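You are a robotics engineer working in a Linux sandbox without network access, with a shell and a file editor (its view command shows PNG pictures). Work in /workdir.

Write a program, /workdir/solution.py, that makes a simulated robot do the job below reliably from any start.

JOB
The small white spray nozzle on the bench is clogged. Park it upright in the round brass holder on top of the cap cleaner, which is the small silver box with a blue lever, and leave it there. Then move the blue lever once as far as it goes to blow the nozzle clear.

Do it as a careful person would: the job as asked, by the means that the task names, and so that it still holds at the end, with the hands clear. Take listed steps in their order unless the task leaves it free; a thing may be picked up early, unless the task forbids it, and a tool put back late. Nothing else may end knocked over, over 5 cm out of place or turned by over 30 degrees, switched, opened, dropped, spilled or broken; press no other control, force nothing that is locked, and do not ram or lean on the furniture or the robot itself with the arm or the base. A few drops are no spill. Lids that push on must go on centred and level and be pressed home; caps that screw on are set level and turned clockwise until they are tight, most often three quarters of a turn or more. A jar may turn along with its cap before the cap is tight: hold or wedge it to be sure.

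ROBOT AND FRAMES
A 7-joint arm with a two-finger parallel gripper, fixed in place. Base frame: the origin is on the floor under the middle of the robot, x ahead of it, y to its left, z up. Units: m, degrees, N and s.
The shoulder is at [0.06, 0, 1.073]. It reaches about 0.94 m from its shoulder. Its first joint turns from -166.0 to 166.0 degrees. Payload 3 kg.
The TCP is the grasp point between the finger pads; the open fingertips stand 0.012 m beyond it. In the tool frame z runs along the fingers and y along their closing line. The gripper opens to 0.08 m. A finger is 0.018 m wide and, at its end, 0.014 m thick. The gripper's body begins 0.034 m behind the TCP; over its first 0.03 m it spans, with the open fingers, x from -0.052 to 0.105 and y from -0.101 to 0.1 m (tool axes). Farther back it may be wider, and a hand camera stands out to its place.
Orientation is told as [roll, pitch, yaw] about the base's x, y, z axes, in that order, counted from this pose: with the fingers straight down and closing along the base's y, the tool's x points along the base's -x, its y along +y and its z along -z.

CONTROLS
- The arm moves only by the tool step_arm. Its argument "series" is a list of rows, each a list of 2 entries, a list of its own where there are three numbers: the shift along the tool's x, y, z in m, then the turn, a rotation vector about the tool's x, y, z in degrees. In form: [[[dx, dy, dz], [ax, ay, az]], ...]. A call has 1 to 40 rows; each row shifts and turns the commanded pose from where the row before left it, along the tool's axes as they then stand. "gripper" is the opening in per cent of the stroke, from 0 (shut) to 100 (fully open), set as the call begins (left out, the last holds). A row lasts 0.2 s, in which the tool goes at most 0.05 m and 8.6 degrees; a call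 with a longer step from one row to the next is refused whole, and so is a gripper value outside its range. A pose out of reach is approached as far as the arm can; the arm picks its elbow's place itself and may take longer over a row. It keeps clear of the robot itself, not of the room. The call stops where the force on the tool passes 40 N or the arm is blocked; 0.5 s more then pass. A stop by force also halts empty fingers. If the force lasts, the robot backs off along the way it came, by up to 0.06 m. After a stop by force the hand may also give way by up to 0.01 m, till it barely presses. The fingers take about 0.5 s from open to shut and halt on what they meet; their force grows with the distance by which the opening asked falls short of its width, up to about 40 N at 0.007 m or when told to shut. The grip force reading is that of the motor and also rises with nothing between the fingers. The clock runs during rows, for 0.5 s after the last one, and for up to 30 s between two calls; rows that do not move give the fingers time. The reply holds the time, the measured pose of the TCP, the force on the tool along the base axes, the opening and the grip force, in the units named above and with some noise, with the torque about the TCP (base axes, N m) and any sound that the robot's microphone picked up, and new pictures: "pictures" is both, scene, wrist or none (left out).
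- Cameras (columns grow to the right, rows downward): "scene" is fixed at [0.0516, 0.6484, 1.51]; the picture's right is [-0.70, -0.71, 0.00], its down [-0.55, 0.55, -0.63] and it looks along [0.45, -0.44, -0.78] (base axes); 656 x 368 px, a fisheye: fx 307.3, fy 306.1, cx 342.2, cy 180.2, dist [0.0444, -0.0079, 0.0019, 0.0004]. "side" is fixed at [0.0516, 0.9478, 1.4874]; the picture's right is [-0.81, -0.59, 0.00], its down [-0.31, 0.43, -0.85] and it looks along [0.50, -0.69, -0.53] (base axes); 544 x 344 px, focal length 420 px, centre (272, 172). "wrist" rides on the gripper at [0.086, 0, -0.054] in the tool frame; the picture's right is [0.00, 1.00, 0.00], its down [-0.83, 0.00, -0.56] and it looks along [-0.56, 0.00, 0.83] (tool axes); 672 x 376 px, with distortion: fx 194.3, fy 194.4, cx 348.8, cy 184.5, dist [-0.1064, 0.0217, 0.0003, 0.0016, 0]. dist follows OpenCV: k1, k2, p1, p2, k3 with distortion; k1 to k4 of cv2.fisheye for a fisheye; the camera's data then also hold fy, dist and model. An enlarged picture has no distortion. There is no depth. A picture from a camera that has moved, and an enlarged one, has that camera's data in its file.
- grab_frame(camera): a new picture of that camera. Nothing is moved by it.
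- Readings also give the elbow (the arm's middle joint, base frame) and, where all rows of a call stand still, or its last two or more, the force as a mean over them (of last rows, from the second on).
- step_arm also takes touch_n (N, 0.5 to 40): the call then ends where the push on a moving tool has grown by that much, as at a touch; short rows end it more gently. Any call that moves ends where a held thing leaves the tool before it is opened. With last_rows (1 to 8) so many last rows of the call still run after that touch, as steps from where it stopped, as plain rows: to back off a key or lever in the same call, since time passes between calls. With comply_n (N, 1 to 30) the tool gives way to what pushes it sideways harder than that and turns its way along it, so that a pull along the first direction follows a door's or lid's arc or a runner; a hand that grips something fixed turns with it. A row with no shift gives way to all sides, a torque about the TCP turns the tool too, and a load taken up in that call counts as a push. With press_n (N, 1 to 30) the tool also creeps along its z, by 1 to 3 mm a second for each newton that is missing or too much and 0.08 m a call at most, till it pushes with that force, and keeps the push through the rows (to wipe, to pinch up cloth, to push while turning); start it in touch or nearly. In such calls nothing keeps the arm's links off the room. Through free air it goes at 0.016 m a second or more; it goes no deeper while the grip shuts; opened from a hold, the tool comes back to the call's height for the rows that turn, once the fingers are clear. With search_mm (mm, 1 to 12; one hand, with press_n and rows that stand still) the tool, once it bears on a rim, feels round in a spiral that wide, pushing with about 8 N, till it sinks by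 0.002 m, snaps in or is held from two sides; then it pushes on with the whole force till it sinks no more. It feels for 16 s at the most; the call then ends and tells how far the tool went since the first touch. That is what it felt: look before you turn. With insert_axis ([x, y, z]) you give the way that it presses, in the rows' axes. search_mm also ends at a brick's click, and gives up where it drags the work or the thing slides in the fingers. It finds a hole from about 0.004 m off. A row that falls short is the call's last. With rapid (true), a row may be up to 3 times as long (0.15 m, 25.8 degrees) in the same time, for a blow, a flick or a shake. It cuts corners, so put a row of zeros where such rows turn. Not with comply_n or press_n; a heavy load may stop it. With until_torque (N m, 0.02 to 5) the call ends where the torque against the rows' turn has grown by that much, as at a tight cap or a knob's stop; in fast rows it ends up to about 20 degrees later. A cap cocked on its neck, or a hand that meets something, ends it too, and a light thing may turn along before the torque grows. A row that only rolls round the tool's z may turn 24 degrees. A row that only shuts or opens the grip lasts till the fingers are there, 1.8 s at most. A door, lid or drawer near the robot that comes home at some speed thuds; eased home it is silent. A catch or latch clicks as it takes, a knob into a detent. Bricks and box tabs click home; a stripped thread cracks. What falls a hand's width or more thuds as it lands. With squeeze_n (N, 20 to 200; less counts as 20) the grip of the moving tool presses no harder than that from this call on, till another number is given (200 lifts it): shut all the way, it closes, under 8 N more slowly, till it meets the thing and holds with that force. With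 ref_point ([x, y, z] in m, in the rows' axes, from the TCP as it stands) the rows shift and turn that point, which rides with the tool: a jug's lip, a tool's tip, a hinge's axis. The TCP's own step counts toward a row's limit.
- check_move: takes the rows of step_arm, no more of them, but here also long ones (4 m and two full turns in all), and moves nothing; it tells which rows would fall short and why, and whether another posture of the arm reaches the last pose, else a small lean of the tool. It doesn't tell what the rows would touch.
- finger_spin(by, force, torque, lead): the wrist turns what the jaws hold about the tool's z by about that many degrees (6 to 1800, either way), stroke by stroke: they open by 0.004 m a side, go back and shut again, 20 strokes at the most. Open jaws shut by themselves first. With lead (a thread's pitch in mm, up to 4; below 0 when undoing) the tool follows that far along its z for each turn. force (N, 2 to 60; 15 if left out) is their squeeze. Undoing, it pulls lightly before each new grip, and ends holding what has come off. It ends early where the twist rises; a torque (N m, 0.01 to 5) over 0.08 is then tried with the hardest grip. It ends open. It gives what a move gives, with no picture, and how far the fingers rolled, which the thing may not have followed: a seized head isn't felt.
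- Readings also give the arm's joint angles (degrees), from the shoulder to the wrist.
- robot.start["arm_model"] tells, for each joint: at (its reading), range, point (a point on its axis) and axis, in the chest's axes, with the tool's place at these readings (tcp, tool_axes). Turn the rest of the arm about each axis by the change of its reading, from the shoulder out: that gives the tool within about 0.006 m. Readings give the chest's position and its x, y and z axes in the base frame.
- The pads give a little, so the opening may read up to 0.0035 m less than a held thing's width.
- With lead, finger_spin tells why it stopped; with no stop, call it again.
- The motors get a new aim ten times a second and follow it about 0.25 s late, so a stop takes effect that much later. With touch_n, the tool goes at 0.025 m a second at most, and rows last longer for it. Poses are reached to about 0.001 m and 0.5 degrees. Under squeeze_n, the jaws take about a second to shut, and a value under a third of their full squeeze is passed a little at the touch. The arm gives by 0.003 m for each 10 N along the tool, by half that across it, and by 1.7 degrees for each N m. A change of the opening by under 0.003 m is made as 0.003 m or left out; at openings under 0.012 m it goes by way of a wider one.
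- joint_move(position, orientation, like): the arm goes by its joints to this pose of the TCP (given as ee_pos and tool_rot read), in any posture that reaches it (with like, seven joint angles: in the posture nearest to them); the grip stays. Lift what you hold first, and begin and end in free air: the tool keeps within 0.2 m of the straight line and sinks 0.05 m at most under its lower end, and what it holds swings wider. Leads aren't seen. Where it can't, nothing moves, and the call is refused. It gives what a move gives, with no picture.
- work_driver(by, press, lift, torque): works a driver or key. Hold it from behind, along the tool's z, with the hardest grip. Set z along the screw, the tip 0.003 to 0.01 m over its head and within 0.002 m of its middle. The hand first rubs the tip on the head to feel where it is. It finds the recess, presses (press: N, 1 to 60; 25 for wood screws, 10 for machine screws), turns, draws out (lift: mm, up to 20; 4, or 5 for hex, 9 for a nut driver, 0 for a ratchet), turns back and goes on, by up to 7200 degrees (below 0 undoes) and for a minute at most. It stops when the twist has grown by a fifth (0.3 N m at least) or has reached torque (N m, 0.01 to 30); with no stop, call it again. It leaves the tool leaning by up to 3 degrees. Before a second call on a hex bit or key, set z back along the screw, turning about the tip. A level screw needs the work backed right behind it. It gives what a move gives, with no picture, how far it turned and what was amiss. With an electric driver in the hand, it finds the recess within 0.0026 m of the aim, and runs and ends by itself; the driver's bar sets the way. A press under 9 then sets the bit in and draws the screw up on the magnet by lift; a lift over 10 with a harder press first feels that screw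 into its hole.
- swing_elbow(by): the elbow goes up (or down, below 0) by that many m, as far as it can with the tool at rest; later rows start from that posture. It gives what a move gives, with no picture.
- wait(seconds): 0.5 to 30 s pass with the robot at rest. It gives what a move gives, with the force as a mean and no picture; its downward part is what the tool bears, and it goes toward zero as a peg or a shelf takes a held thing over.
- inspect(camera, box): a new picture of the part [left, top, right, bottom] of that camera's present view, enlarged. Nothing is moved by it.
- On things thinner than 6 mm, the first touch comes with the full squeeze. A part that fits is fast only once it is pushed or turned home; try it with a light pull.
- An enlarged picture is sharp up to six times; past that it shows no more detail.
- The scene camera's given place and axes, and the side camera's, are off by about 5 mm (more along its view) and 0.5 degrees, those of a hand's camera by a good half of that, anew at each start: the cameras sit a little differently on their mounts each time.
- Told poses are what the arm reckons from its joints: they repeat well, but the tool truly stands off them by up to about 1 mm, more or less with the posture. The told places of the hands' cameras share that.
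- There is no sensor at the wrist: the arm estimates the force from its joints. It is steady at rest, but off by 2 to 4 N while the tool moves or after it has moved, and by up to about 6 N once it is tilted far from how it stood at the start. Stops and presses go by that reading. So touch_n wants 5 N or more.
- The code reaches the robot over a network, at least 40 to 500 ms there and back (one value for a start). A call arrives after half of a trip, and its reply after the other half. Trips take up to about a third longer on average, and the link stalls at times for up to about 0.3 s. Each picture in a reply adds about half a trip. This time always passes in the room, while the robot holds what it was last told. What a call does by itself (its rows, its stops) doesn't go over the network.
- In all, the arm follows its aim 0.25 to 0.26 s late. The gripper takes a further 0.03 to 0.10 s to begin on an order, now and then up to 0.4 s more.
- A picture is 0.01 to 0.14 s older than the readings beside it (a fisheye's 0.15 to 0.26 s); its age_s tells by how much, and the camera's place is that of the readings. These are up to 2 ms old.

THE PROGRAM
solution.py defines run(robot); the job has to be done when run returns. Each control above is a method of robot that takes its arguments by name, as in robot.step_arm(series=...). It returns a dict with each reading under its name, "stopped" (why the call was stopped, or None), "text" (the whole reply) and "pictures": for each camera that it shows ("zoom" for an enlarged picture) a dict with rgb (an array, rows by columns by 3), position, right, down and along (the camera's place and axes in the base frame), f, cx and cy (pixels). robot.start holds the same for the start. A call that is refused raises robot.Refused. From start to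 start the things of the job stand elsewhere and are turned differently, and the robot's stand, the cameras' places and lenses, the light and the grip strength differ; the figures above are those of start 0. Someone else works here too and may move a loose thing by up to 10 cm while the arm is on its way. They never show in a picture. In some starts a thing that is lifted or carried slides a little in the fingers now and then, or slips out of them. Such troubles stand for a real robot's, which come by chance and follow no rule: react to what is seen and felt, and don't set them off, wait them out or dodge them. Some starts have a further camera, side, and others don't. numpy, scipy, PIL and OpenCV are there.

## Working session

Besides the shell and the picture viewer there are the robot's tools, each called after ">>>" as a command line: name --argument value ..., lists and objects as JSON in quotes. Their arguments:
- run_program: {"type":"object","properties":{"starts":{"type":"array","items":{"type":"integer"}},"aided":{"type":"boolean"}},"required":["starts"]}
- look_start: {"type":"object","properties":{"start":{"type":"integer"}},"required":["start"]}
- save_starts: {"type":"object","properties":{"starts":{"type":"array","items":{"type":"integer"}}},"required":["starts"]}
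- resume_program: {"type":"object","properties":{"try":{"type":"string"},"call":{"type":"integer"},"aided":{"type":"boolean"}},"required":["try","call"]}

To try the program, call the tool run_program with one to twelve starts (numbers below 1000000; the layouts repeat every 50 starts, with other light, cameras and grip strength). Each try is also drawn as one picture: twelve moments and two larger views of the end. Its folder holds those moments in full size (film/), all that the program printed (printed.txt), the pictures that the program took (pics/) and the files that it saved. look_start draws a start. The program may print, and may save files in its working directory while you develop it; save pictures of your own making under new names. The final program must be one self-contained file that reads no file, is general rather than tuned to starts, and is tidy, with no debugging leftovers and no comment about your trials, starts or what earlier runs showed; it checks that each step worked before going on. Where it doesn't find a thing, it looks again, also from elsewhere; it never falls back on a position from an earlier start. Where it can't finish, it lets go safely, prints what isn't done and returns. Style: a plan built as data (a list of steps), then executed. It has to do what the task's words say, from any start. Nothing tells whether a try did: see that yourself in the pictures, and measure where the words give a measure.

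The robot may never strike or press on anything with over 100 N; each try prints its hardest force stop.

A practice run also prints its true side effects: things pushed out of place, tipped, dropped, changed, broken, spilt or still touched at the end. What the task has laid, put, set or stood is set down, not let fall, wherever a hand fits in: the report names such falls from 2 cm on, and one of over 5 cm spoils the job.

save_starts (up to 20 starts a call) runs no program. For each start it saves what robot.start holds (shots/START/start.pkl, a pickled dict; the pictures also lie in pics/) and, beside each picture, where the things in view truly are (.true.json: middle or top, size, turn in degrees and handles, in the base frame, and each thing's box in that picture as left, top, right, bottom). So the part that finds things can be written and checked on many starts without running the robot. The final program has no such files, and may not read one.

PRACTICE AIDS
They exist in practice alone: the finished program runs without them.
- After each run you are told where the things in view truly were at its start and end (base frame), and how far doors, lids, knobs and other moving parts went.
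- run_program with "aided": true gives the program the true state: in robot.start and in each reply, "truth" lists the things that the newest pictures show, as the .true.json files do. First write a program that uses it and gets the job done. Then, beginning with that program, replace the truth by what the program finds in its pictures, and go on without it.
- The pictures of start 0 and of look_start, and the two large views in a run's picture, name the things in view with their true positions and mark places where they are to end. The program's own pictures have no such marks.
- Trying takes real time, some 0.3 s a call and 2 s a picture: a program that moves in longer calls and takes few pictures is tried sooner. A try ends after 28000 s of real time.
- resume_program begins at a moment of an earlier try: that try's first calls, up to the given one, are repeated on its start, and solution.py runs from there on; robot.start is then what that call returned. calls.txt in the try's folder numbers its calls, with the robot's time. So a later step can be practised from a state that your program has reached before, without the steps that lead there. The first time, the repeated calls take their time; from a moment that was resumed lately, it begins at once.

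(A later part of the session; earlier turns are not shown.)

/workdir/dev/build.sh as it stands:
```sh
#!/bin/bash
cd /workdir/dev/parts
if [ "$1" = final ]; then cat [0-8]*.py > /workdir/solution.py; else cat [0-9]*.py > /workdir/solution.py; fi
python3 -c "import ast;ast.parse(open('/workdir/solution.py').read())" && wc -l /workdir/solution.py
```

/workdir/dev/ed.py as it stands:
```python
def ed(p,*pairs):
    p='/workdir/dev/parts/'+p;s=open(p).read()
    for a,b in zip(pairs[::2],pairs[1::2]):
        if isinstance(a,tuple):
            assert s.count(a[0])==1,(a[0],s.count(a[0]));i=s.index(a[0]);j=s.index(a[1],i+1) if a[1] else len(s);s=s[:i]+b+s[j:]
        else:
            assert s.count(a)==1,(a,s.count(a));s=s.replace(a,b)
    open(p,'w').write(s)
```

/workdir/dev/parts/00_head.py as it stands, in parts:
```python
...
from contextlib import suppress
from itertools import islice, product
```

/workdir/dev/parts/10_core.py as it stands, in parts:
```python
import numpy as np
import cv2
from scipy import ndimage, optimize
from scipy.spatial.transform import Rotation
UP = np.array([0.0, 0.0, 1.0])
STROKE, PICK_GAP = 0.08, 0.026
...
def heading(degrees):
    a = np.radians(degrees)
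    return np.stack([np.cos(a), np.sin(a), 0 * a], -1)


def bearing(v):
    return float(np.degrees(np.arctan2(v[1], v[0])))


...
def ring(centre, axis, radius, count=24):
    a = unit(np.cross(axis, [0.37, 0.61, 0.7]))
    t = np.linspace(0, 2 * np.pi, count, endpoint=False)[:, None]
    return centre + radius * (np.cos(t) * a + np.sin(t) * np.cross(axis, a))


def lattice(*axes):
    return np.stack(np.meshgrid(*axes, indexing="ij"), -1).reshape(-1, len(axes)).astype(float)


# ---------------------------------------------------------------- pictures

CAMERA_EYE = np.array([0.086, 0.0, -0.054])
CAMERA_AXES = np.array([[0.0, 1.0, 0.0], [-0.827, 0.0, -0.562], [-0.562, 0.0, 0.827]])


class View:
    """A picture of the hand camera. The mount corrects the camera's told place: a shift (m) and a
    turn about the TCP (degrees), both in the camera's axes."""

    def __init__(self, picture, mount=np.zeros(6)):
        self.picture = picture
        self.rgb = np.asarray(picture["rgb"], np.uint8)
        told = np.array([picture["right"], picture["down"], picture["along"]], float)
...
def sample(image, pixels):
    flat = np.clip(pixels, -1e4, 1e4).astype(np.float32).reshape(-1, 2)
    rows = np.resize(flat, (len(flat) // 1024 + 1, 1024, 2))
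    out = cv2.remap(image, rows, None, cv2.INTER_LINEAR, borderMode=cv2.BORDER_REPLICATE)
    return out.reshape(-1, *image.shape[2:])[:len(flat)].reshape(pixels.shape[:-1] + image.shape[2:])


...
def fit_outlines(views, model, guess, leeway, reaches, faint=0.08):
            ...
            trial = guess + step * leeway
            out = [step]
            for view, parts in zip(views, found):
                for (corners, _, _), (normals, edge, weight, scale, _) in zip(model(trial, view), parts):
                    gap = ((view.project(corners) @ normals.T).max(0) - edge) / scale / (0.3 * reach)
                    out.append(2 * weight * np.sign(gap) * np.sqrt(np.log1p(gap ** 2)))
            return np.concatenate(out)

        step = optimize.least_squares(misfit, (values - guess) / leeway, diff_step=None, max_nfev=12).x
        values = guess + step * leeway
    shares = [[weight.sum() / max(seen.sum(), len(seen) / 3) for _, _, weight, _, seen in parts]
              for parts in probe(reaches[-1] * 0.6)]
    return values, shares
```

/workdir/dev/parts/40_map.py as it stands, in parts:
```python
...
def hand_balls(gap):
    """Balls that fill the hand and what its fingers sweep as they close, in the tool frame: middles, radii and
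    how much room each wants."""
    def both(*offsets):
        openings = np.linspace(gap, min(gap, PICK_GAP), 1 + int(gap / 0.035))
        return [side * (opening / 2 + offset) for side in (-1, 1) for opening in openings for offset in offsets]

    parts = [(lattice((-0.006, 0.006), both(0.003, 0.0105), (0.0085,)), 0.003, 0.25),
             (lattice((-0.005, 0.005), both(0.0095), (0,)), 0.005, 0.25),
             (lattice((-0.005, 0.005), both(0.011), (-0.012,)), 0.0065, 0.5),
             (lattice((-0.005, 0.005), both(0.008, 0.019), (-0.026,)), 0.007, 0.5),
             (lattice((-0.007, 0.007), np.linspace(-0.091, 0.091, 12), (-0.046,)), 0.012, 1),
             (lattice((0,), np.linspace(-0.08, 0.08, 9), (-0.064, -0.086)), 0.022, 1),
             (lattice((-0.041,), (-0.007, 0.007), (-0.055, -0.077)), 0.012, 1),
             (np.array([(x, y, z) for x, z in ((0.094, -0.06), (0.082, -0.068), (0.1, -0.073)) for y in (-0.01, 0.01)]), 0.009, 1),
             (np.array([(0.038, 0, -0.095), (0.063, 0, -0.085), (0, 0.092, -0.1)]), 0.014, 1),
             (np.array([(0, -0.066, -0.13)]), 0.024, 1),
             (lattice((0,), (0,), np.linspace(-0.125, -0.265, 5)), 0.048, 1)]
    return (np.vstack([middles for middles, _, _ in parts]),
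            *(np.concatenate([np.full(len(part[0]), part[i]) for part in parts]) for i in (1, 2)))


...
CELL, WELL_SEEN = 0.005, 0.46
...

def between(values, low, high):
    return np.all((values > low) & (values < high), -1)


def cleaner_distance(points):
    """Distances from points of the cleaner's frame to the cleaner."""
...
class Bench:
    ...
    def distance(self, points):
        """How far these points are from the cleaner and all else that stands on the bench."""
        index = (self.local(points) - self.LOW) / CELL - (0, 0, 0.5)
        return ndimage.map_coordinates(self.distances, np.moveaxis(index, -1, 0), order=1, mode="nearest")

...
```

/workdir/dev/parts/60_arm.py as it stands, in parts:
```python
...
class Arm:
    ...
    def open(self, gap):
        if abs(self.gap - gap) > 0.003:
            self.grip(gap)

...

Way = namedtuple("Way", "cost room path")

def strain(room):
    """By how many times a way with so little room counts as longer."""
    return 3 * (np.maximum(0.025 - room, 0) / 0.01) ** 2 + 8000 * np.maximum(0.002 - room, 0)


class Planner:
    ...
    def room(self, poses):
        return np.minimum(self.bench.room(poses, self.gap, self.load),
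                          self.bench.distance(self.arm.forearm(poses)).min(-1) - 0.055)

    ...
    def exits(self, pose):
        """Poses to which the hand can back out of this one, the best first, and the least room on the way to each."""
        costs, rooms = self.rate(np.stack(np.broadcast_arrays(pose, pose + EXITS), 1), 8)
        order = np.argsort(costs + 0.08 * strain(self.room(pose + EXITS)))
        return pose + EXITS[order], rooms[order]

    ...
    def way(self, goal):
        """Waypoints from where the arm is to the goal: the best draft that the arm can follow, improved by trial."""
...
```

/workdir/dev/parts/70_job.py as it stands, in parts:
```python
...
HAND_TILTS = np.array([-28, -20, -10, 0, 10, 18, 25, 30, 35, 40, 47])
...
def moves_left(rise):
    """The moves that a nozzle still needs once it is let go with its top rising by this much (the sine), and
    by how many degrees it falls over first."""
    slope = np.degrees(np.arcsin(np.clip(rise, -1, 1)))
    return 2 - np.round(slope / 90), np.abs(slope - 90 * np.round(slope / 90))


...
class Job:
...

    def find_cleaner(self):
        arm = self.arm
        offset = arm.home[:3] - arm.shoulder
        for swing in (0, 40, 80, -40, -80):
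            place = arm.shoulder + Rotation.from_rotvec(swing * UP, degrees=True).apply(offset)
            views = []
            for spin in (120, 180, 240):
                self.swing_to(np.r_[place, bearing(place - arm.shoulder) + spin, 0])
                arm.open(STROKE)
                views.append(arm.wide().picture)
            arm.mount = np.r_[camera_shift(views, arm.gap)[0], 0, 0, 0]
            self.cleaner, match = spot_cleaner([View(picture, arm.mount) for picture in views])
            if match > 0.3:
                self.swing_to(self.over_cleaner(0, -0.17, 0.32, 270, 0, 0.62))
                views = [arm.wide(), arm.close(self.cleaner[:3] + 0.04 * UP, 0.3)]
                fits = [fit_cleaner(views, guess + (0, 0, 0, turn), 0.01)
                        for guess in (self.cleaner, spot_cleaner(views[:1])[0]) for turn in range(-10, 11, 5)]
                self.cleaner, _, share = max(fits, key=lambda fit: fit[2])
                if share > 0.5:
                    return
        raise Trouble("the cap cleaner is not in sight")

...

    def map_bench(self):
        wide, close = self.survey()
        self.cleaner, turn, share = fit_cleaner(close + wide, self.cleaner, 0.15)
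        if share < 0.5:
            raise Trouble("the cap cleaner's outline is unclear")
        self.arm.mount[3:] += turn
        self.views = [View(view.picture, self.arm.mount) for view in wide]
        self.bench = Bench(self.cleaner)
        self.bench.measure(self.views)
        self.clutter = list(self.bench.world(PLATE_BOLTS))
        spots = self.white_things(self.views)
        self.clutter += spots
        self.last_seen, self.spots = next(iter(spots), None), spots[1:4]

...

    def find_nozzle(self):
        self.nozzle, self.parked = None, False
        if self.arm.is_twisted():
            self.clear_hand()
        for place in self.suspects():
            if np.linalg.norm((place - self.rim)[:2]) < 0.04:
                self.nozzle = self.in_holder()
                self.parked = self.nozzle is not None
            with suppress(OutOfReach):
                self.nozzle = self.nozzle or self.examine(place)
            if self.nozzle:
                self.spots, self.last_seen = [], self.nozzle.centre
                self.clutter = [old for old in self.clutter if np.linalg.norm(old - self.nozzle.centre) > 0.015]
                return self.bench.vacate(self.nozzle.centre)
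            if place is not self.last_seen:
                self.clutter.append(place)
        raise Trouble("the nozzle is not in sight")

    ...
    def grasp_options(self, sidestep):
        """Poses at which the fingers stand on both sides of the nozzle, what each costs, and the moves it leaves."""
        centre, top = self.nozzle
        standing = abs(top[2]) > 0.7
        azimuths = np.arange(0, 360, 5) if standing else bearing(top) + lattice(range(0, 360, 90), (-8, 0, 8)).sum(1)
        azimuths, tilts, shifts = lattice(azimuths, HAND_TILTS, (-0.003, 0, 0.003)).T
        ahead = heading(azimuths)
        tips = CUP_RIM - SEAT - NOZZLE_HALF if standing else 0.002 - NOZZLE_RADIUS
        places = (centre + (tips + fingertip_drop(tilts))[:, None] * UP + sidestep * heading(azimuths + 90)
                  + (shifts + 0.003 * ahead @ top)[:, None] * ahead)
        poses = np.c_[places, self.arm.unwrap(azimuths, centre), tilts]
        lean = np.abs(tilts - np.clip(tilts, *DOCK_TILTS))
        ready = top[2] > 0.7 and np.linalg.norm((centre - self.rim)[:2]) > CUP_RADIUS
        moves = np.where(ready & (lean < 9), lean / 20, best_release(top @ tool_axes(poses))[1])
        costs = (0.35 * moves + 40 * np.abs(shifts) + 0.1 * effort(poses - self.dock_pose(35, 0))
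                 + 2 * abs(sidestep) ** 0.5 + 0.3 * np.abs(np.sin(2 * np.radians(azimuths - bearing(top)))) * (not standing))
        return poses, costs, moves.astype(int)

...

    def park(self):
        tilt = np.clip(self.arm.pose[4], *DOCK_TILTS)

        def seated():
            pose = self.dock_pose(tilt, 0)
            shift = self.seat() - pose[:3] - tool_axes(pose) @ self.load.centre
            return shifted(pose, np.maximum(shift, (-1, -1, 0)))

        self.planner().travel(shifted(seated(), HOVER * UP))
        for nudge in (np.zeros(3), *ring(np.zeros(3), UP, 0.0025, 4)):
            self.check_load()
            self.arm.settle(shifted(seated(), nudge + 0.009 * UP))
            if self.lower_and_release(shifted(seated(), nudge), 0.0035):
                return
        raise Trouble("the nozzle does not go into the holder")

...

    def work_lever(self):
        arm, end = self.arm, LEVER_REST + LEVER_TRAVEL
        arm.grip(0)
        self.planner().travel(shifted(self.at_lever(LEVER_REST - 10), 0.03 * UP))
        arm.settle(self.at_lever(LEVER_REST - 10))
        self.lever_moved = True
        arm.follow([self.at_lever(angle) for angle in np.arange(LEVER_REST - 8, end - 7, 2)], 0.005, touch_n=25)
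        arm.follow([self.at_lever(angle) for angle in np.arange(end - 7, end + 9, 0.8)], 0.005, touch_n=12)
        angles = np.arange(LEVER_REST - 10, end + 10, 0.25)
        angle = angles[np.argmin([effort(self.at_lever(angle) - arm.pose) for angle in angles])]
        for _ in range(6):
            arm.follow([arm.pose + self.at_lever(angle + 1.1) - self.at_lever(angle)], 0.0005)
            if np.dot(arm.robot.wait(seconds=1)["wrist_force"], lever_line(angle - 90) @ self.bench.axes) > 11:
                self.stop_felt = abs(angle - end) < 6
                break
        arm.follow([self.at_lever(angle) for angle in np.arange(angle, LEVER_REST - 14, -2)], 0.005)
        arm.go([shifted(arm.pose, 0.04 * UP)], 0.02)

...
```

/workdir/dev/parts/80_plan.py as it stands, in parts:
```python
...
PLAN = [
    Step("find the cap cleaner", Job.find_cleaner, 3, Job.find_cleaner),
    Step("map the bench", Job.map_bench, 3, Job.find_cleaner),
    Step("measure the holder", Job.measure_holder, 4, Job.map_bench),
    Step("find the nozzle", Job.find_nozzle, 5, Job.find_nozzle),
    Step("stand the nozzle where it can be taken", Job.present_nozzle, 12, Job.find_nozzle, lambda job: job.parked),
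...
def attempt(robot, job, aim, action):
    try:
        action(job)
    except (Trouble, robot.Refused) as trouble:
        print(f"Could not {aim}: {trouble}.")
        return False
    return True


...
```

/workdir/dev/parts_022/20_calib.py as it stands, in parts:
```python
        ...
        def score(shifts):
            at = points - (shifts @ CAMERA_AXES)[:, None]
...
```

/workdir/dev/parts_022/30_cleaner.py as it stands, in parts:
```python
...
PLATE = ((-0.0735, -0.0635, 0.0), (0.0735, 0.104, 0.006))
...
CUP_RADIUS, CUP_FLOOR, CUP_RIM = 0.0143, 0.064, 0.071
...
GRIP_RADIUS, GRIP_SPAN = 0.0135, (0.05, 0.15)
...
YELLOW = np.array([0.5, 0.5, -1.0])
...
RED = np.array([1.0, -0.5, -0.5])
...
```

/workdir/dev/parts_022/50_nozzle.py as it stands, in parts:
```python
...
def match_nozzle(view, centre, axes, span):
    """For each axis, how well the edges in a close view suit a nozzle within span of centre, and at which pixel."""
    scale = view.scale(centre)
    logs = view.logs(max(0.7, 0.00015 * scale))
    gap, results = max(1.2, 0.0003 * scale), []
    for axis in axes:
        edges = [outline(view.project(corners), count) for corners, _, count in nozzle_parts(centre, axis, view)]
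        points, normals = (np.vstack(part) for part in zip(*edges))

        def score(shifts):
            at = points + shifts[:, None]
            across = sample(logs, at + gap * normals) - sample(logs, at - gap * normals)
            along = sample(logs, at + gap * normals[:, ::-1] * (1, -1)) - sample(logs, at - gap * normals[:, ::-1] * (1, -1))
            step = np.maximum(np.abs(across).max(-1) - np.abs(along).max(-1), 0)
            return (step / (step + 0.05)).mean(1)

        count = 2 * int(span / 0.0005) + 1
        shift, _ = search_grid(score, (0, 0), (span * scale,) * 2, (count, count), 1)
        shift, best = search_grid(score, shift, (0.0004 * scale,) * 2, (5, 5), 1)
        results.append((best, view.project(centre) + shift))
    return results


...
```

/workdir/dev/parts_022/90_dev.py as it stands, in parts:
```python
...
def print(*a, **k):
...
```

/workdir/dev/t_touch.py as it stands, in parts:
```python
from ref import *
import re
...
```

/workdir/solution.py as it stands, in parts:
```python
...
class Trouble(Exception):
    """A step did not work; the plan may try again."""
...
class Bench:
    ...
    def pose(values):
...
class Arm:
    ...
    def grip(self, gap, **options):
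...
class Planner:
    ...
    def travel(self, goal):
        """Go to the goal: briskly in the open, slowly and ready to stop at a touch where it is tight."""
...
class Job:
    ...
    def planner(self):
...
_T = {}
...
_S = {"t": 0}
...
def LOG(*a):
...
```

View /workdir/runs/023_start178/film.png

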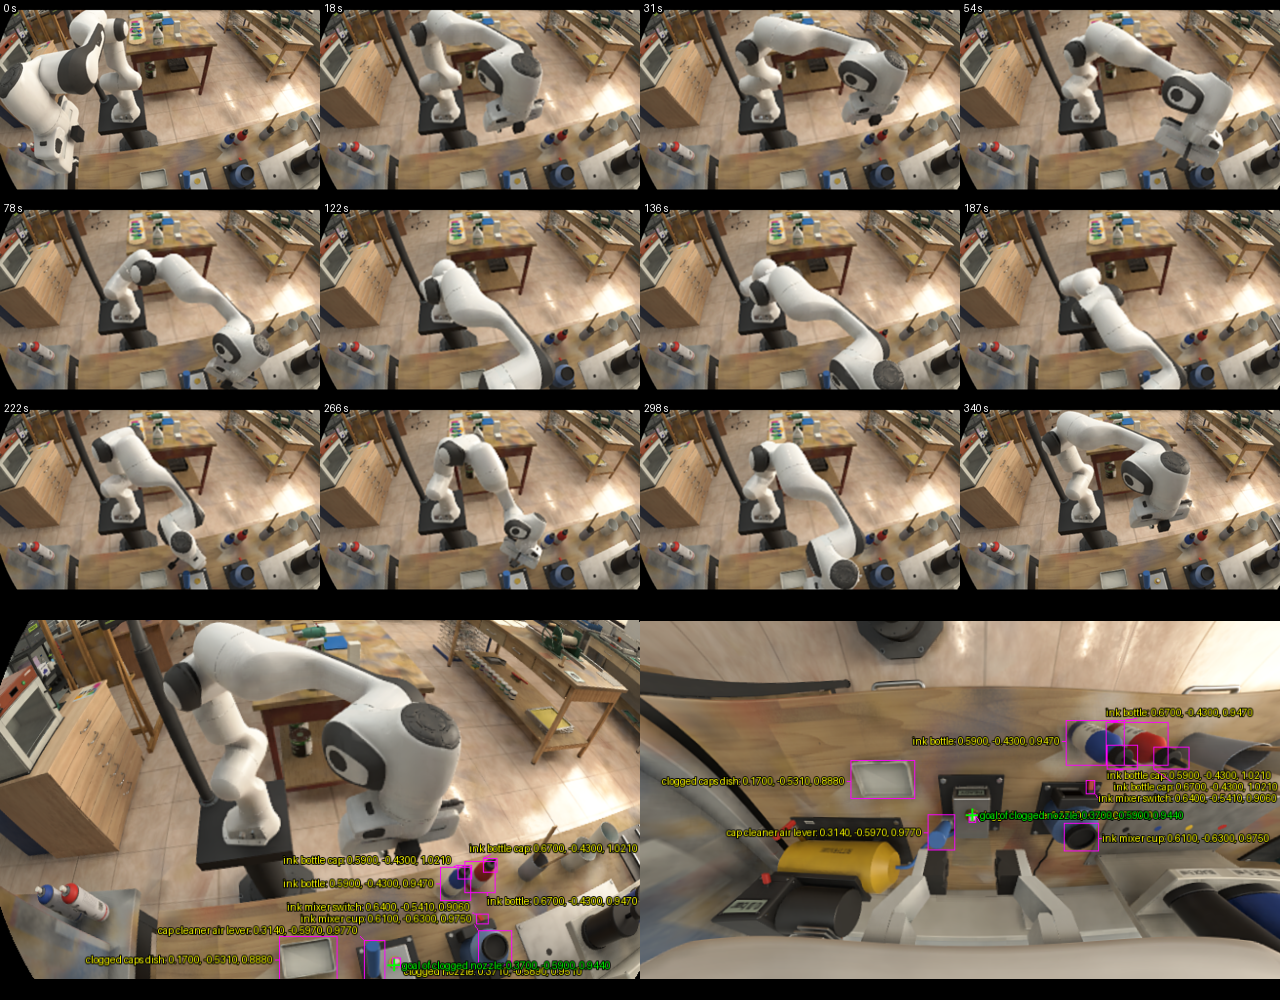

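```bash
cd /workdir; python3 dev/t_touch.py $(cd runs; ls -d 023_*) 2>&1 | tail -15 | cut -c1-200; cat dev/parts/20_calib.py dev/parts/30_cleaner.py; cat dev/parts/[0-8]*.py > /tmp/fin.py; python3 - <<'E'
import ast,re,collections
s=open('/tmp/fin.py').read(); t=ast.parse(s)
names=collections.Counter(re.findall(r'[A-Za-z_]\w*',s))
print('once:',[n for n in {x.name for x in ast.walk(t) if isinstance(x,(ast.FunctionDef,ast.ClassDef))}|{x.id for x in ast.walk(t) if isinstance(x,ast.Name) and isinstance(x.ctx,ast.Store)}|{x.attr for x in ast.walk(t) if isinstance(x,ast.Attribute) and isinstance(x.ctx,ast.Store)} if names[n]<2])
st={x.attr for x in ast.walk(t) if isinstance(x,ast.Attribute) and isinstance(x.ctx,ast.Store)}; ld={x.attr for x in ast.walk(t) if isinstance(x,ast.Attribute) and isinstance(x.ctx,ast.Load)}
print('attrs never read',st-ld)
for f in ast.walk(t):
    if isinstance(f,ast.FunctionDef):
        S={x.id for x in ast.walk(f) if isinstance(x,ast.Name) and isinstance(x.ctx,ast.Store)}|{a.arg for a in f.args.args}; L={x.id for x in ast.walk(f) if isinstance(x,ast.Name) and isinstance(x.ctx,ast.Load)}
        if S-L-{'_','self'}: print(f.name,S-L-{'_','self'})
print('long',[ (i+1,len(l)) for i,l in enumerate(s.split('\n')) if len(l)>120])
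E
```

```text
023_start157  176.8 park [-33. -78.  57.] 56 35 ref 24.4 [  6. -10.   8.] at [-37. -64.  53.] map 24.5 [  6. -10.   8.] F 0.4, 1.2, -0.4
023_start157  217.6 lower_and_release [-1. -0. 84.] 46 35 ref 0.0 [-6. 10.  8.] at [ 6. -7. 74.] map 0.0 [-6. 10.  8.] F -0.2, -0.4, 1.8
023_start158  139.0 lower_and_release [-1. -0. 85.] 46 35 ref 1.0 [ -6. -10.   8.] at [-8.  7. 75.] map 1.0 [ -6. -10.   8.] F -2.2, -1.5, 5.5
023_start159  116.2 lower_and_release [ 0.  0. 85.] 46 40 ref 0.6 [ -6. -10.   8.] at [-6.  8. 75.] map 0.6 [ -6. -10.   8.] F -0.4, 1.5, 3.0
023_start164  197.8 lower_and_release [-0. -1. 85.] 46 35 ref 0.8 [ -6. -10.   8.] at [-8.  6. 75.] map 0.8 [ -6. -10.   8.] F -0.7, 1.5, -1.1
023_start178  210.1 lower_and_release [ -10. -150.   17.] 121 0 ref 25.3 [ 94.  10. -60.] at [-49. -64.  77.] map 25.3 [ 94.  10. -60.] F -0.4, 0.4, 0.4
023_start178  240.3 park [-21. -72.  81.] 46 34 ref 23.7 [  6. -10.   8.] at [-22. -58.  77.] map 23.8 [  6. -10.   8.] F -0.8, 0.3, 0.5
023_start178  282.1 lower_and_release [-0.  1. 85.] 46 35 ref 0.8 [-6. 10.  8.] at [ 7. -6. 75.] map 0.8 [-6. 10.  8.] F -1.7, 0.2, 1.6
023_start179  131.9 lower_and_release [ -50. -150.   17.] 246 0 ref 55.7 [  7.  91. -46.] at [-137. -120.   62.] map 50.3 [  7.  91. -46.] F 0.4, 0.5, 1.3
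023_start179  169.4 lower_and_release [ 0.  0. 85.] 46 35 ref 0.5 [ -6. -10.   8.] at [-7.  7. 74.] map 0.5 [ -6. -10.   8.] F -0.2, 1.2, 1.2
023_start182  118.9 lower_and_release [-1. -0. 85.] 46 35 ref 0.3 [ -6. -10.   8.] at [-8.  6. 74.] map 0.3 [ -6. -10.   8.] F 1.2, -1.2, -0.2
023_start183  101.6 lower_and_release [-0.  1. 85.] 46 40 ref 0.7 [-6. 10.  8.] at [ 7. -6. 75.] map 0.7 [-6. 10.  8.] F -2.4, 1.3, 0.2
023_start184  107.5 lower_and_release [ 0. -0. 85.] 46 40 ref 0.9 [ -6. -10.   8.] at [-6.  7. 75.] map 0.9 [ -6. -10.   8.] F -0.4, -1.0, 2.1
023_start186  113.7 park [ -18. -161.   43.] 47 33 ref 65.8 [   0.  -66. -130.] at [-115. -167.  152.] map 59.8 [   0.  -66. -130.] F -1.1, 0.9, -1.2
023_start186  160.3 lower_and_release [-0. -0. 85.] 46 35 ref 0.5 [-6. 10.  8.] at [ 7. -7. 74.] map 0.5 [-6. 10.  8.] F -1.3, 2.0, -0.3


def search_grid(score, centre, spans, counts, rounds):
    """The best values on a grid around centre; the grid shrinks around the best in each round."""
    centre, spans = np.array(centre, float), np.array(spans, float)
    for _ in range(rounds):
        trials = centre + spans * lattice(*[np.linspace(-1, 1, n) for n in counts])
        scores = score(trials)
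        centre, spans = trials[np.argmax(scores)], spans * 2.5 / (np.array(counts) - 1)
    return centre, float(scores.max())


# ---------------------------------------------------------------- the hand camera's true place

PAD_TIP, PAD_BACK, PAD_THICK = 0.0094, -0.0054, 0.0084


def camera_shift(pictures, gap):
    """Where the camera really sits, from the black pads on the open white fingers, and the match."""
    seam, t = gap / 2 + PAD_THICK, np.linspace(0.1, 0.9, 8)[:, None]
    lines = [((0.009, seam, PAD_BACK), (0.009, seam, PAD_TIP), (0, 1, 0)),
             ((0.009, seam - 0.0012, PAD_BACK), (-0.005, seam - 0.0012, PAD_BACK), (0, 0.7, -0.7)),
             ((0.009, seam - 0.007, PAD_TIP), (0.009, seam, PAD_TIP), (0, 0, 1))]
    points = np.vstack([(a + t * np.subtract(b, a)) * (1, side, 1) for side in (-1, 1) for a, b, _ in lines])
    light = np.vstack([np.tile(n, (len(t), 1)) * (1, side, 1) for side in (-1, 1) for _, _, n in lines])
    views = [View(picture) for picture in pictures]
    for view in views:
        view.eye, view.axes = CAMERA_EYE, CAMERA_AXES

    def matcher(width):
        images = [view.logs(0.6 * width * view.scale(points[0])).mean(-1) for view in views]

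        def score(shifts):
            at = points - (shifts @ CAMERA_AXES)[:, None]
            return np.mean([np.tanh(1.5 * (sample(image, view.project(at + width * light))
                                           - sample(image, view.project(at - width * light)))).mean(1)
                            for view, image in zip(views, images)], 0)
        return score

    shift, _ = search_grid(matcher(0.001), np.zeros(3), (0.009, 0.009, 0.013), (19, 19, 15), 1)
    return search_grid(matcher(0.0003), shift, (0.0015, 0.0015, 0.003), (11, 11, 11), 2)


# ---------------------------------------------------------------- the cap cleaner
# Its own frame: the origin lies on the bench under the holder, x runs along the lever's axle
# toward the lever, y toward the clear guard at the back, z up.

PLATE = ((-0.0735, -0.0635, 0.0), (0.0735, 0.104, 0.006))
PLATE_BOLTS = lattice((-0.064, 0.064), (-0.055, 0.093), (0.011,))
HOUSING = ((-0.037, -0.037, 0.0), (0.037, 0.074, 0.060))
GUARD = ((-0.045, 0.053, 0.060), (0.045, 0.062, 0.152))
CUP_RADIUS, CUP_FLOOR, CUP_RIM = 0.0143, 0.064, 0.071
PIVOT = np.array([0.056, 0.040, 0.040])
GRIP_RADIUS, GRIP_SPAN = 0.0135, (0.05, 0.15)
LEVER_REST, LEVER_TRAVEL = 30.0, 35.0

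YELLOW = np.array([0.5, 0.5, -1.0])
BLUE = np.array([-1.0, 0.0, 1.0])
RED = np.array([1.0, -0.5, -0.5])
RUDDY = np.array([1.0, -1.0, 0.0])
BRIGHT = np.ones(3) / 3


def lever_line(angle):
    """The lever's direction at this angle from upright, in the cleaner's frame."""
    return np.array([0.0, -np.sin(np.radians(angle)), np.cos(np.radians(angle))])


def lever_grip(angle):
    line = lever_line(angle)
    return np.vstack([ring(PIVOT + r * line, line, radius) for r, radius in
                      ((GRIP_SPAN[0], 0.0125), (GRIP_SPAN[1] - 0.002, 0.014), (GRIP_SPAN[1], 0.012))])


def box_corners(low, high):
    return lattice(*zip(low, high))


def placed(points, poses):
    """Points of the cleaner's frame in the base frame, for poses (x, y, z, yaw)."""
    poses = np.asarray(poses, float)[..., None, :]
    along = heading(poses[..., 3])
    return poses[..., :3] + points[:, :1] * along + points[:, 1:2] * np.cross(UP, along) + points[:, 2:] * UP


def blobs(image, sizes, count):
    """The pixels at which the image has its strongest spots of these sizes."""
    spots = np.max([ndimage.gaussian_filter(image, s) - ndimage.gaussian_filter(image, 2.2 * s) for s in sizes], 0)
    rows, columns = np.nonzero(spots == ndimage.maximum_filter(spots, 9))
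    return np.c_[columns, rows][np.argsort(-spots[rows, columns])[:count]]


def spot_cleaner(views):
    """A rough pose of the cleaner in wide views, and how well they show it (0 to 1 for each view)."""
    rim = [(x, y, np.sign(x), 0) for x in (-0.073, 0.073) for y in (-0.04, -0.01, 0.02, 0.05, 0.08)]
    rim = np.array(rim + [(x, y, 0, np.sign(y)) for x in (-0.045, -0.015, 0.015, 0.045) for y in (-0.062, 0.105)])
    groups = [ring(CUP_RIM * UP, UP, 0.006, 4),
              np.array([(x, y, 0.06) for x in (-0.024, 0.024) for y in (-0.024, 0, 0.03)] + [(0, 0.03, 0.06)]),
              np.c_[rim[:, :2] - 0.01 * rim[:, 2:], np.full(len(rim), 0.006)],
              np.c_[rim[:, :2] + 0.01 * rim[:, 2:], np.zeros(len(rim))],
              PIVOT + np.linspace(0.065, 0.13, 5)[:, None] * lever_line(LEVER_REST)]
    cuts = np.cumsum([len(group) for group in groups])[:-1]
    images = [view.logs(0.8) for view in views]

    def score(poses):
        points = placed(np.vstack(groups), poses)
        total = np.zeros(len(poses))
        for view, image in zip(views, images):
            pixels = view.project(points)
            cup, top, plate, bench, lever = np.split(sample(image, pixels), cuts, 1)
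            grey = np.median(top @ YELLOW, 1)
            total += (np.clip(((cup @ YELLOW).mean(1) - grey) / 0.7, 0.35, 1)
                      * np.clip(1.3 - np.abs(top @ YELLOW) / 0.4, 0, 1).mean(1)
                      * np.clip(np.tanh(2 * (bench - plate) @ BRIGHT).mean(1), 0, 1)
                      * np.clip((lever @ BLUE - 0.2) / 0.5, 0, 1).mean(1)
                      * view.holds(pixels[:, 0]))
        return total

    found = []
    for view, image in zip(views, images):
        for colour, anchor in ((YELLOW, groups[0].mean(0)), (BLUE, groups[-1].mean(0))):
            pixels = blobs(image @ colour, (1.5, 2.5, 4), 25)
            places = np.vstack([view.on_level(pixels, view.eye[2] - drop) for drop in np.geomspace(0.15, 0.75, 15)])
            poses = np.vstack([np.c_[places - placed(anchor[None], [0, 0, 0, yaw]), np.full(len(places), yaw)]
                               for yaw in range(0, 360, 12)])
            found += [search_grid(score, pose, (0.015, 0.015, 0.02, 10), (5, 5, 5, 5), 4)
                      for pose in poses[np.argsort(-score(poses))[:3]]]
    return max(found, key=lambda item: item[1])


def fit_cleaner(views, pose, turning):
    """The cleaner's pose from its plate and lever, what the camera is turned by (about turning degrees
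    at most), and the share of the outlines that was found."""
    parts = [(box_corners(*PLATE), -BRIGHT, 72), (lever_grip(LEVER_REST), BLUE, 40)]

    def model(values, view):
        back = view.axes.T @ Rotation.from_rotvec(values[4:], degrees=True).as_matrix() @ view.axes
        return [(view.tcp + (placed(corners, values[:4]) - view.tcp) @ back, colour, count)
                for corners, colour, count in parts]

    values, shares = fit_outlines(views, model, [*pose, 0, 0, 0], [0.03, 0.03, 0.03, 10] + [turning] * 3,
                                  (0.012, 0.008, 0.005, 0.003, 0.002, 0.0015), faint=0.15)
    return values[:4], values[4:], np.mean(shares)


def fit_cup(view, rim):
    """The middle of the holder's rim in a view from straight above, and the share of it that was found."""
    values, shares = fit_outlines([view], lambda xy, _: [(ring(np.r_[xy, rim[2]], UP, CUP_RADIUS), YELLOW, 48)],
                                  rim[:2], (0.01, 0.01), (0.005, 0.002, 0.001), faint=0.15)
    return np.r_[values, rim[2]], shares[0][0]
once: ['GRIP_RADIUS', 'CUP_FLOOR']
attrs never read set()
long [(393, 131), (445, 121), (503, 129), (568, 121), (572, 124), (578, 121), (583, 123), (603, 125), (873, 121), (918, 127), (938, 127), (996, 121), (1234, 125), (1350, 124)]
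```

```bash
cd /workdir; awk 'length>120{print NR": "$0}' /tmp/fin.py
```

```text
393:              (np.array([(x, y, z) for x, z in ((0.094, -0.06), (0.082, -0.068), (0.1, -0.073)) for y in (-0.01, 0.01)]), 0.009, 1),
445:         self.to_cleaner = np.dstack([cleaner_distance(self.cells + (k + 0.5) * CELL * UP) for k in range(self.SHAPE[2])])
503:         self.filled[between(self.cells[..., :2], np.subtract(PLATE[0][:2], 0.018), np.add(PLATE[1][:2], (0.018, 0.008)))] = False
568:     """Places on this level at which the wide views show a small white thing, with scores; red at its side adds to it."""
572:     rings = [ring(np.zeros(3), UP, radius, count) for radius, count in ((0.003, 4), (0.0075, 16), (0.011, 8), (0.0165, 12))]
578:         white = np.clip(1.6 - np.abs(core @ YELLOW - 0.07) / 0.25, 0, 1) * np.clip(1.6 - np.abs(core @ RED) / 0.25, 0, 1)
583:     scores = np.average(np.sort(scores, 0)[::-1][:4], 0, (3, 3, 1, 1)[:len(views)]) * (1 + np.sort(outlets, 0)[-2:].sum(0))
603:             along = sample(logs, at + gap * normals[:, ::-1] * (1, -1)) - sample(logs, at - gap * normals[:, ::-1] * (1, -1))
873: EXITS = np.vstack([UP, *(heading(np.arange(0, 360, 30)) * np.cos(a) + UP * np.sin(a) for a in np.radians((18, 42, 66)))])
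918:         ends, floor, paths = [(start, goal), *zip(self.exits(start)[0][:3], self.exits(goal)[0][:3])], self.bench.origin[2], []
938:             return sorted(map(Way, costs + 500 * np.maximum(least + 0.004 - rooms, 0), rooms, paths), key=lambda way: way.cost)
996:     moves, fall = moves_left(tops[:, :1] * np.sin(np.radians(HAND_TILTS)) - tops[:, 2:] * np.cos(np.radians(HAND_TILTS)))
1234:                  + 2 * abs(sidestep) ** 0.5 + 0.3 * np.abs(np.sin(2 * np.radians(azimuths - bearing(top)))) * (not standing))
1350:                  + 12 * np.maximum(bench.front + 0.085 - cells[:, 1], 0) + 12 * np.maximum(0.08 - bench.distance(places), 0)
```

```bash
cd /workdir/dev; python3 - <<'E'
from ed import ed
ed('00_head.py','''import islice, product

''','''import islice, product

import cv2
import numpy as np
''')
ed('10_core.py','''import numpy as np
import cv2
''','','''.reshape(-1, len(axes)).astype(float)
''','''.reshape(-1, len(axes)).astype(float)


def between(values, low, high):
    return np.all((values > low) & (values < high), -1)


def search_grid(score, centre, spans, counts, rounds):
    """The best values on a grid around centre; the grid shrinks around the best in each round."""
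    centre, spans = np.array(centre, float), np.array(spans, float)
    for _ in range(rounds):
        trials = centre + spans * lattice(*[np.linspace(-1, 1, n) for n in counts])
        scores = score(trials)
        centre, spans = trials[np.argmax(scores)], spans * 2.5 / (np.array(counts) - 1)
    return centre, float(scores.max())
''','diff_step=None, ','')
ed('20_calib.py',('def search_grid','# ------'),'')
ed('30_cleaner.py','CUP_RADIUS, CUP_FLOOR, CUP_RIM = 0.0143, 0.064, 0.071','CUP_RADIUS, CUP_RIM = 0.0143, 0.071','GRIP_RADIUS, GRIP_SPAN = 0.0135, (0.05, 0.15)','GRIP_SPAN = (0.05, 0.15)')
ed('40_map.py','''def between(values, low, high):
    return np.all((values > low) & (values < high), -1)


''','','''             (np.array([(x, y, z) for x, z in ((0.094, -0.06), (0.082, -0.068), (0.1, -0.073)) for y in (-0.01, 0.01)]), 0.009, 1),
''','''             (np.array(camera), 0.009, 1),
''','''    parts = [(lattice((-0.006''','''    camera = [(x, y, z) for x, z in ((0.094, -0.06), (0.082, -0.068), (0.1, -0.073)) for y in (-0.01, 0.01)]
    parts = [(lattice((-0.006''',
'''np.dstack([cleaner_distance(self.cells + (k + 0.5) * CELL * UP) for k in range(self.SHAPE[2])])''','''np.dstack([cleaner_distance(self.cells + (k + 0.5) * CELL * UP)
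                                     for k in range(self.SHAPE[2])])''',
'''        self.filled[between(self.cells[..., :2], np.subtract(PLATE[0][:2], 0.018), np.add(PLATE[1][:2], (0.018, 0.008)))] = False
''','''        around_plate = np.array(PLATE)[:, :2] + ((-0.018, -0.018), (0.018, 0.008))
        self.filled[between(self.cells[..., :2], *around_plate)] = False
''')
ed('50_nozzle.py','''    """Places on this level at which the wide views show a small white thing, with scores; red at its side adds to it."""''','''    """Places on this level at which wide views show a small white thing, and a score that grows with red beside it."""''',
'''    rings = [ring(np.zeros(3), UP, radius, count) for radius, count in ((0.003, 4), (0.0075, 16), (0.011, 8), (0.0165, 12))]''','''    rings = [ring(np.zeros(3), UP, *size) for size in ((0.003, 4), (0.0075, 16), (0.011, 8), (0.0165, 12))]''',
'''        white = np.clip(1.6 - np.abs(core @ YELLOW - 0.07) / 0.25, 0, 1) * np.clip(1.6 - np.abs(core @ RED) / 0.25, 0, 1)''','''        white = np.clip(1.6 - np.abs([core @ YELLOW - 0.07, core @ RED]) / 0.25, 0, 1).prod(0)''',
'''(3, 3, 1, 1)[:len(views)]) * (1 + np.sort(outlets, 0)[-2:].sum(0))''','''(3, 3, 1, 1)[:len(views)])
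    scores *= 1 + np.sort(outlets, 0)[-2:].sum(0)''',
'''            along = sample(logs, at + gap * normals[:, ::-1] * (1, -1)) - sample(logs, at - gap * normals[:, ::-1] * (1, -1))''','''            along = sample(logs, at + gap * tangents) - sample(logs, at - gap * tangents)''',
'''        points, normals = (np.vstack(part) for part in zip(*edges))
''','''        points, normals = (np.vstack(part) for part in zip(*edges))
        tangents = normals[:, ::-1] * (1, -1)
''')
ed('60_arm.py',('EXITS = np.vstack([UP','Way = named'),'''DIRECTIONS = np.vstack([UP, *(heading(np.arange(0, 360, 30)) * np.cos(slope) + UP * np.sin(slope)
                              for slope in np.radians((18, 42, 66)))])
EXITS = np.pad(np.vstack([length * DIRECTIONS for length in (0.03, 0.07, 0.13)]), ((0, 0), (0, 2)))

''','''        ends, floor, paths = [(start, goal), *zip(self.exits(start)[0][:3], self.exits(goal)[0][:3])], self.bench.origin[2], []
''','''        ends = [(start, goal), *zip(self.exits(start)[0][:3], self.exits(goal)[0][:3])]
        floor, paths = self.bench.origin[2], []
''','''            return sorted(map(Way, costs + 500 * np.maximum(least + 0.004 - rooms, 0), rooms, paths), key=lambda way: way.cost)
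''','''            costs += 500 * np.maximum(least + 0.004 - rooms, 0)
            return sorted(map(Way, costs, rooms, paths), key=lambda way: way.cost)
''')
ed('70_job.py','''    moves, fall = moves_left(tops[:, :1] * np.sin(np.radians(HAND_TILTS)) - tops[:, 2:] * np.cos(np.radians(HAND_TILTS)))
''','''    tilts = np.radians(HAND_TILTS)
    moves, fall = moves_left(tops[:, :1] * np.sin(tilts) - tops[:, 2:] * np.cos(tilts))
''','''                 + 2 * abs(sidestep) ** 0.5 + 0.3 * np.abs(np.sin(2 * np.radians(azimuths - bearing(top)))) * (not standing))
''','''                 + 2 * abs(sidestep) ** 0.5 + 0.3 * askew)
''','''        costs = (0.35 * moves''','''        askew = 0 if standing else np.abs(np.sin(2 * np.radians(azimuths - bearing(top))))
        costs = (0.35 * moves''','''                 + 12 * np.maximum(bench.front + 0.085 - cells[:, 1], 0) + 12 * np.maximum(0.08 - bench.distance(places), 0)
                 + 0.1 * strain(bench.room(ready, PICK_GAP)) + 3 * np.maximum(cells[:, 1], 0))
''','''                 + 12 * np.maximum(bench.front + 0.085 - cells[:, 1], 0) + 3 * np.maximum(cells[:, 1], 0)
                 + 12 * np.maximum(0.08 - bench.distance(places), 0) + 0.1 * strain(bench.room(ready, PICK_GAP)))
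''','''    def find_cleaner(self):
''','''    def find_cleaner(self):
        """Look round from high up, swinging farther each time, till the cleaner is in sight."""
''','''    def map_bench(self):
''','''    def map_bench(self):
        """Measure the cleaner's pose, map the room over the bench and note where the nozzle may be."""
''','''    def find_nozzle(self):
''','''    def find_nozzle(self):
        """Look closely at one suspect place after another; the nozzle may also be in the holder already."""
''','''    def park(self):
''','''    def park(self):
        """Carry the nozzle to the holder and lower it in; where it meets the rim, try a little to each side."""
''','''    def work_lever(self):
''','''    def work_lever(self):
        """Push the lever along its arc with the shut fingers till its stop is felt, then ease it back."""
''')
E
./build.sh final; head -30 ../solution.py; awk 'length>120{print NR": "$0}' ../solution.py; python3 -c "
s=open('/workdir/solution.py').read()
import re;print(len(re.findall(r'\n\n\n\n',s)))"; ./build.sh
```

```text
1505 /workdir/solution.py
"""Park the clogged spray nozzle in the cap cleaner's holder and move the cleaner's lever once to its stop.

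All is found with the hand camera: the cleaner by its plate, holder and lever, the room over the bench from
wide views, the nozzle by its outline and its red outlet. The steps are listed in PLAN at the end.
"""
from collections import namedtuple
from contextlib import suppress
from itertools import islice, product

import cv2
import numpy as np
from scipy import ndimage, optimize
from scipy.spatial.transform import Rotation

UP = np.array([0.0, 0.0, 1.0])
STROKE, PICK_GAP = 0.08, 0.026


class Trouble(Exception):
    """A step did not work; the plan may try again."""


class OutOfReach(Trouble):
    """The hand cannot get there; nothing has moved."""


# ---------------------------------------------------------------- geometry

def unit(v):
    return v / np.linalg.norm(v, axis=-1, keepdims=True)
0
1609 /workdir/solution.py
```

```bash
cd /workdir/dev; python3 - <<'E'
from ed import ed
ed('80_plan.py','except (Trouble, robot.Refused) as trouble:','except (Trouble, robot.Refused, ValueError, cv2.error) as trouble:')
E
cat > dish_test.py <<'E'

_park0 = PLAN[6].action
def _park(job):
    if _S.get("dropped"): return _park0(job)
    _S["dropped"] = True
    d = np.array(_T["clogged caps dish"]["centre"]); LOG("P dish", _T["clogged caps dish"])
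    rnd = np.random.default_rng(int(abs(job.arm.home[0]) * 1e5))
    p = d + (rnd.uniform(-1, 1, 3) * (0.035, 0.025, 0)) @ job.bench.axes + 0.055 * UP
    job.planner().travel(np.r_[p, job.arm.pose[3], 30])
    job.arm.grip(PICK_GAP)
    raise Trouble("the nozzle slipped out of the fingers")
PLAN[6] = PLAN[6]._replace(action=_park)
E
./build.sh; cat dish_test.py >> ../solution.py
```

```text
1609 /workdir/solution.py
```

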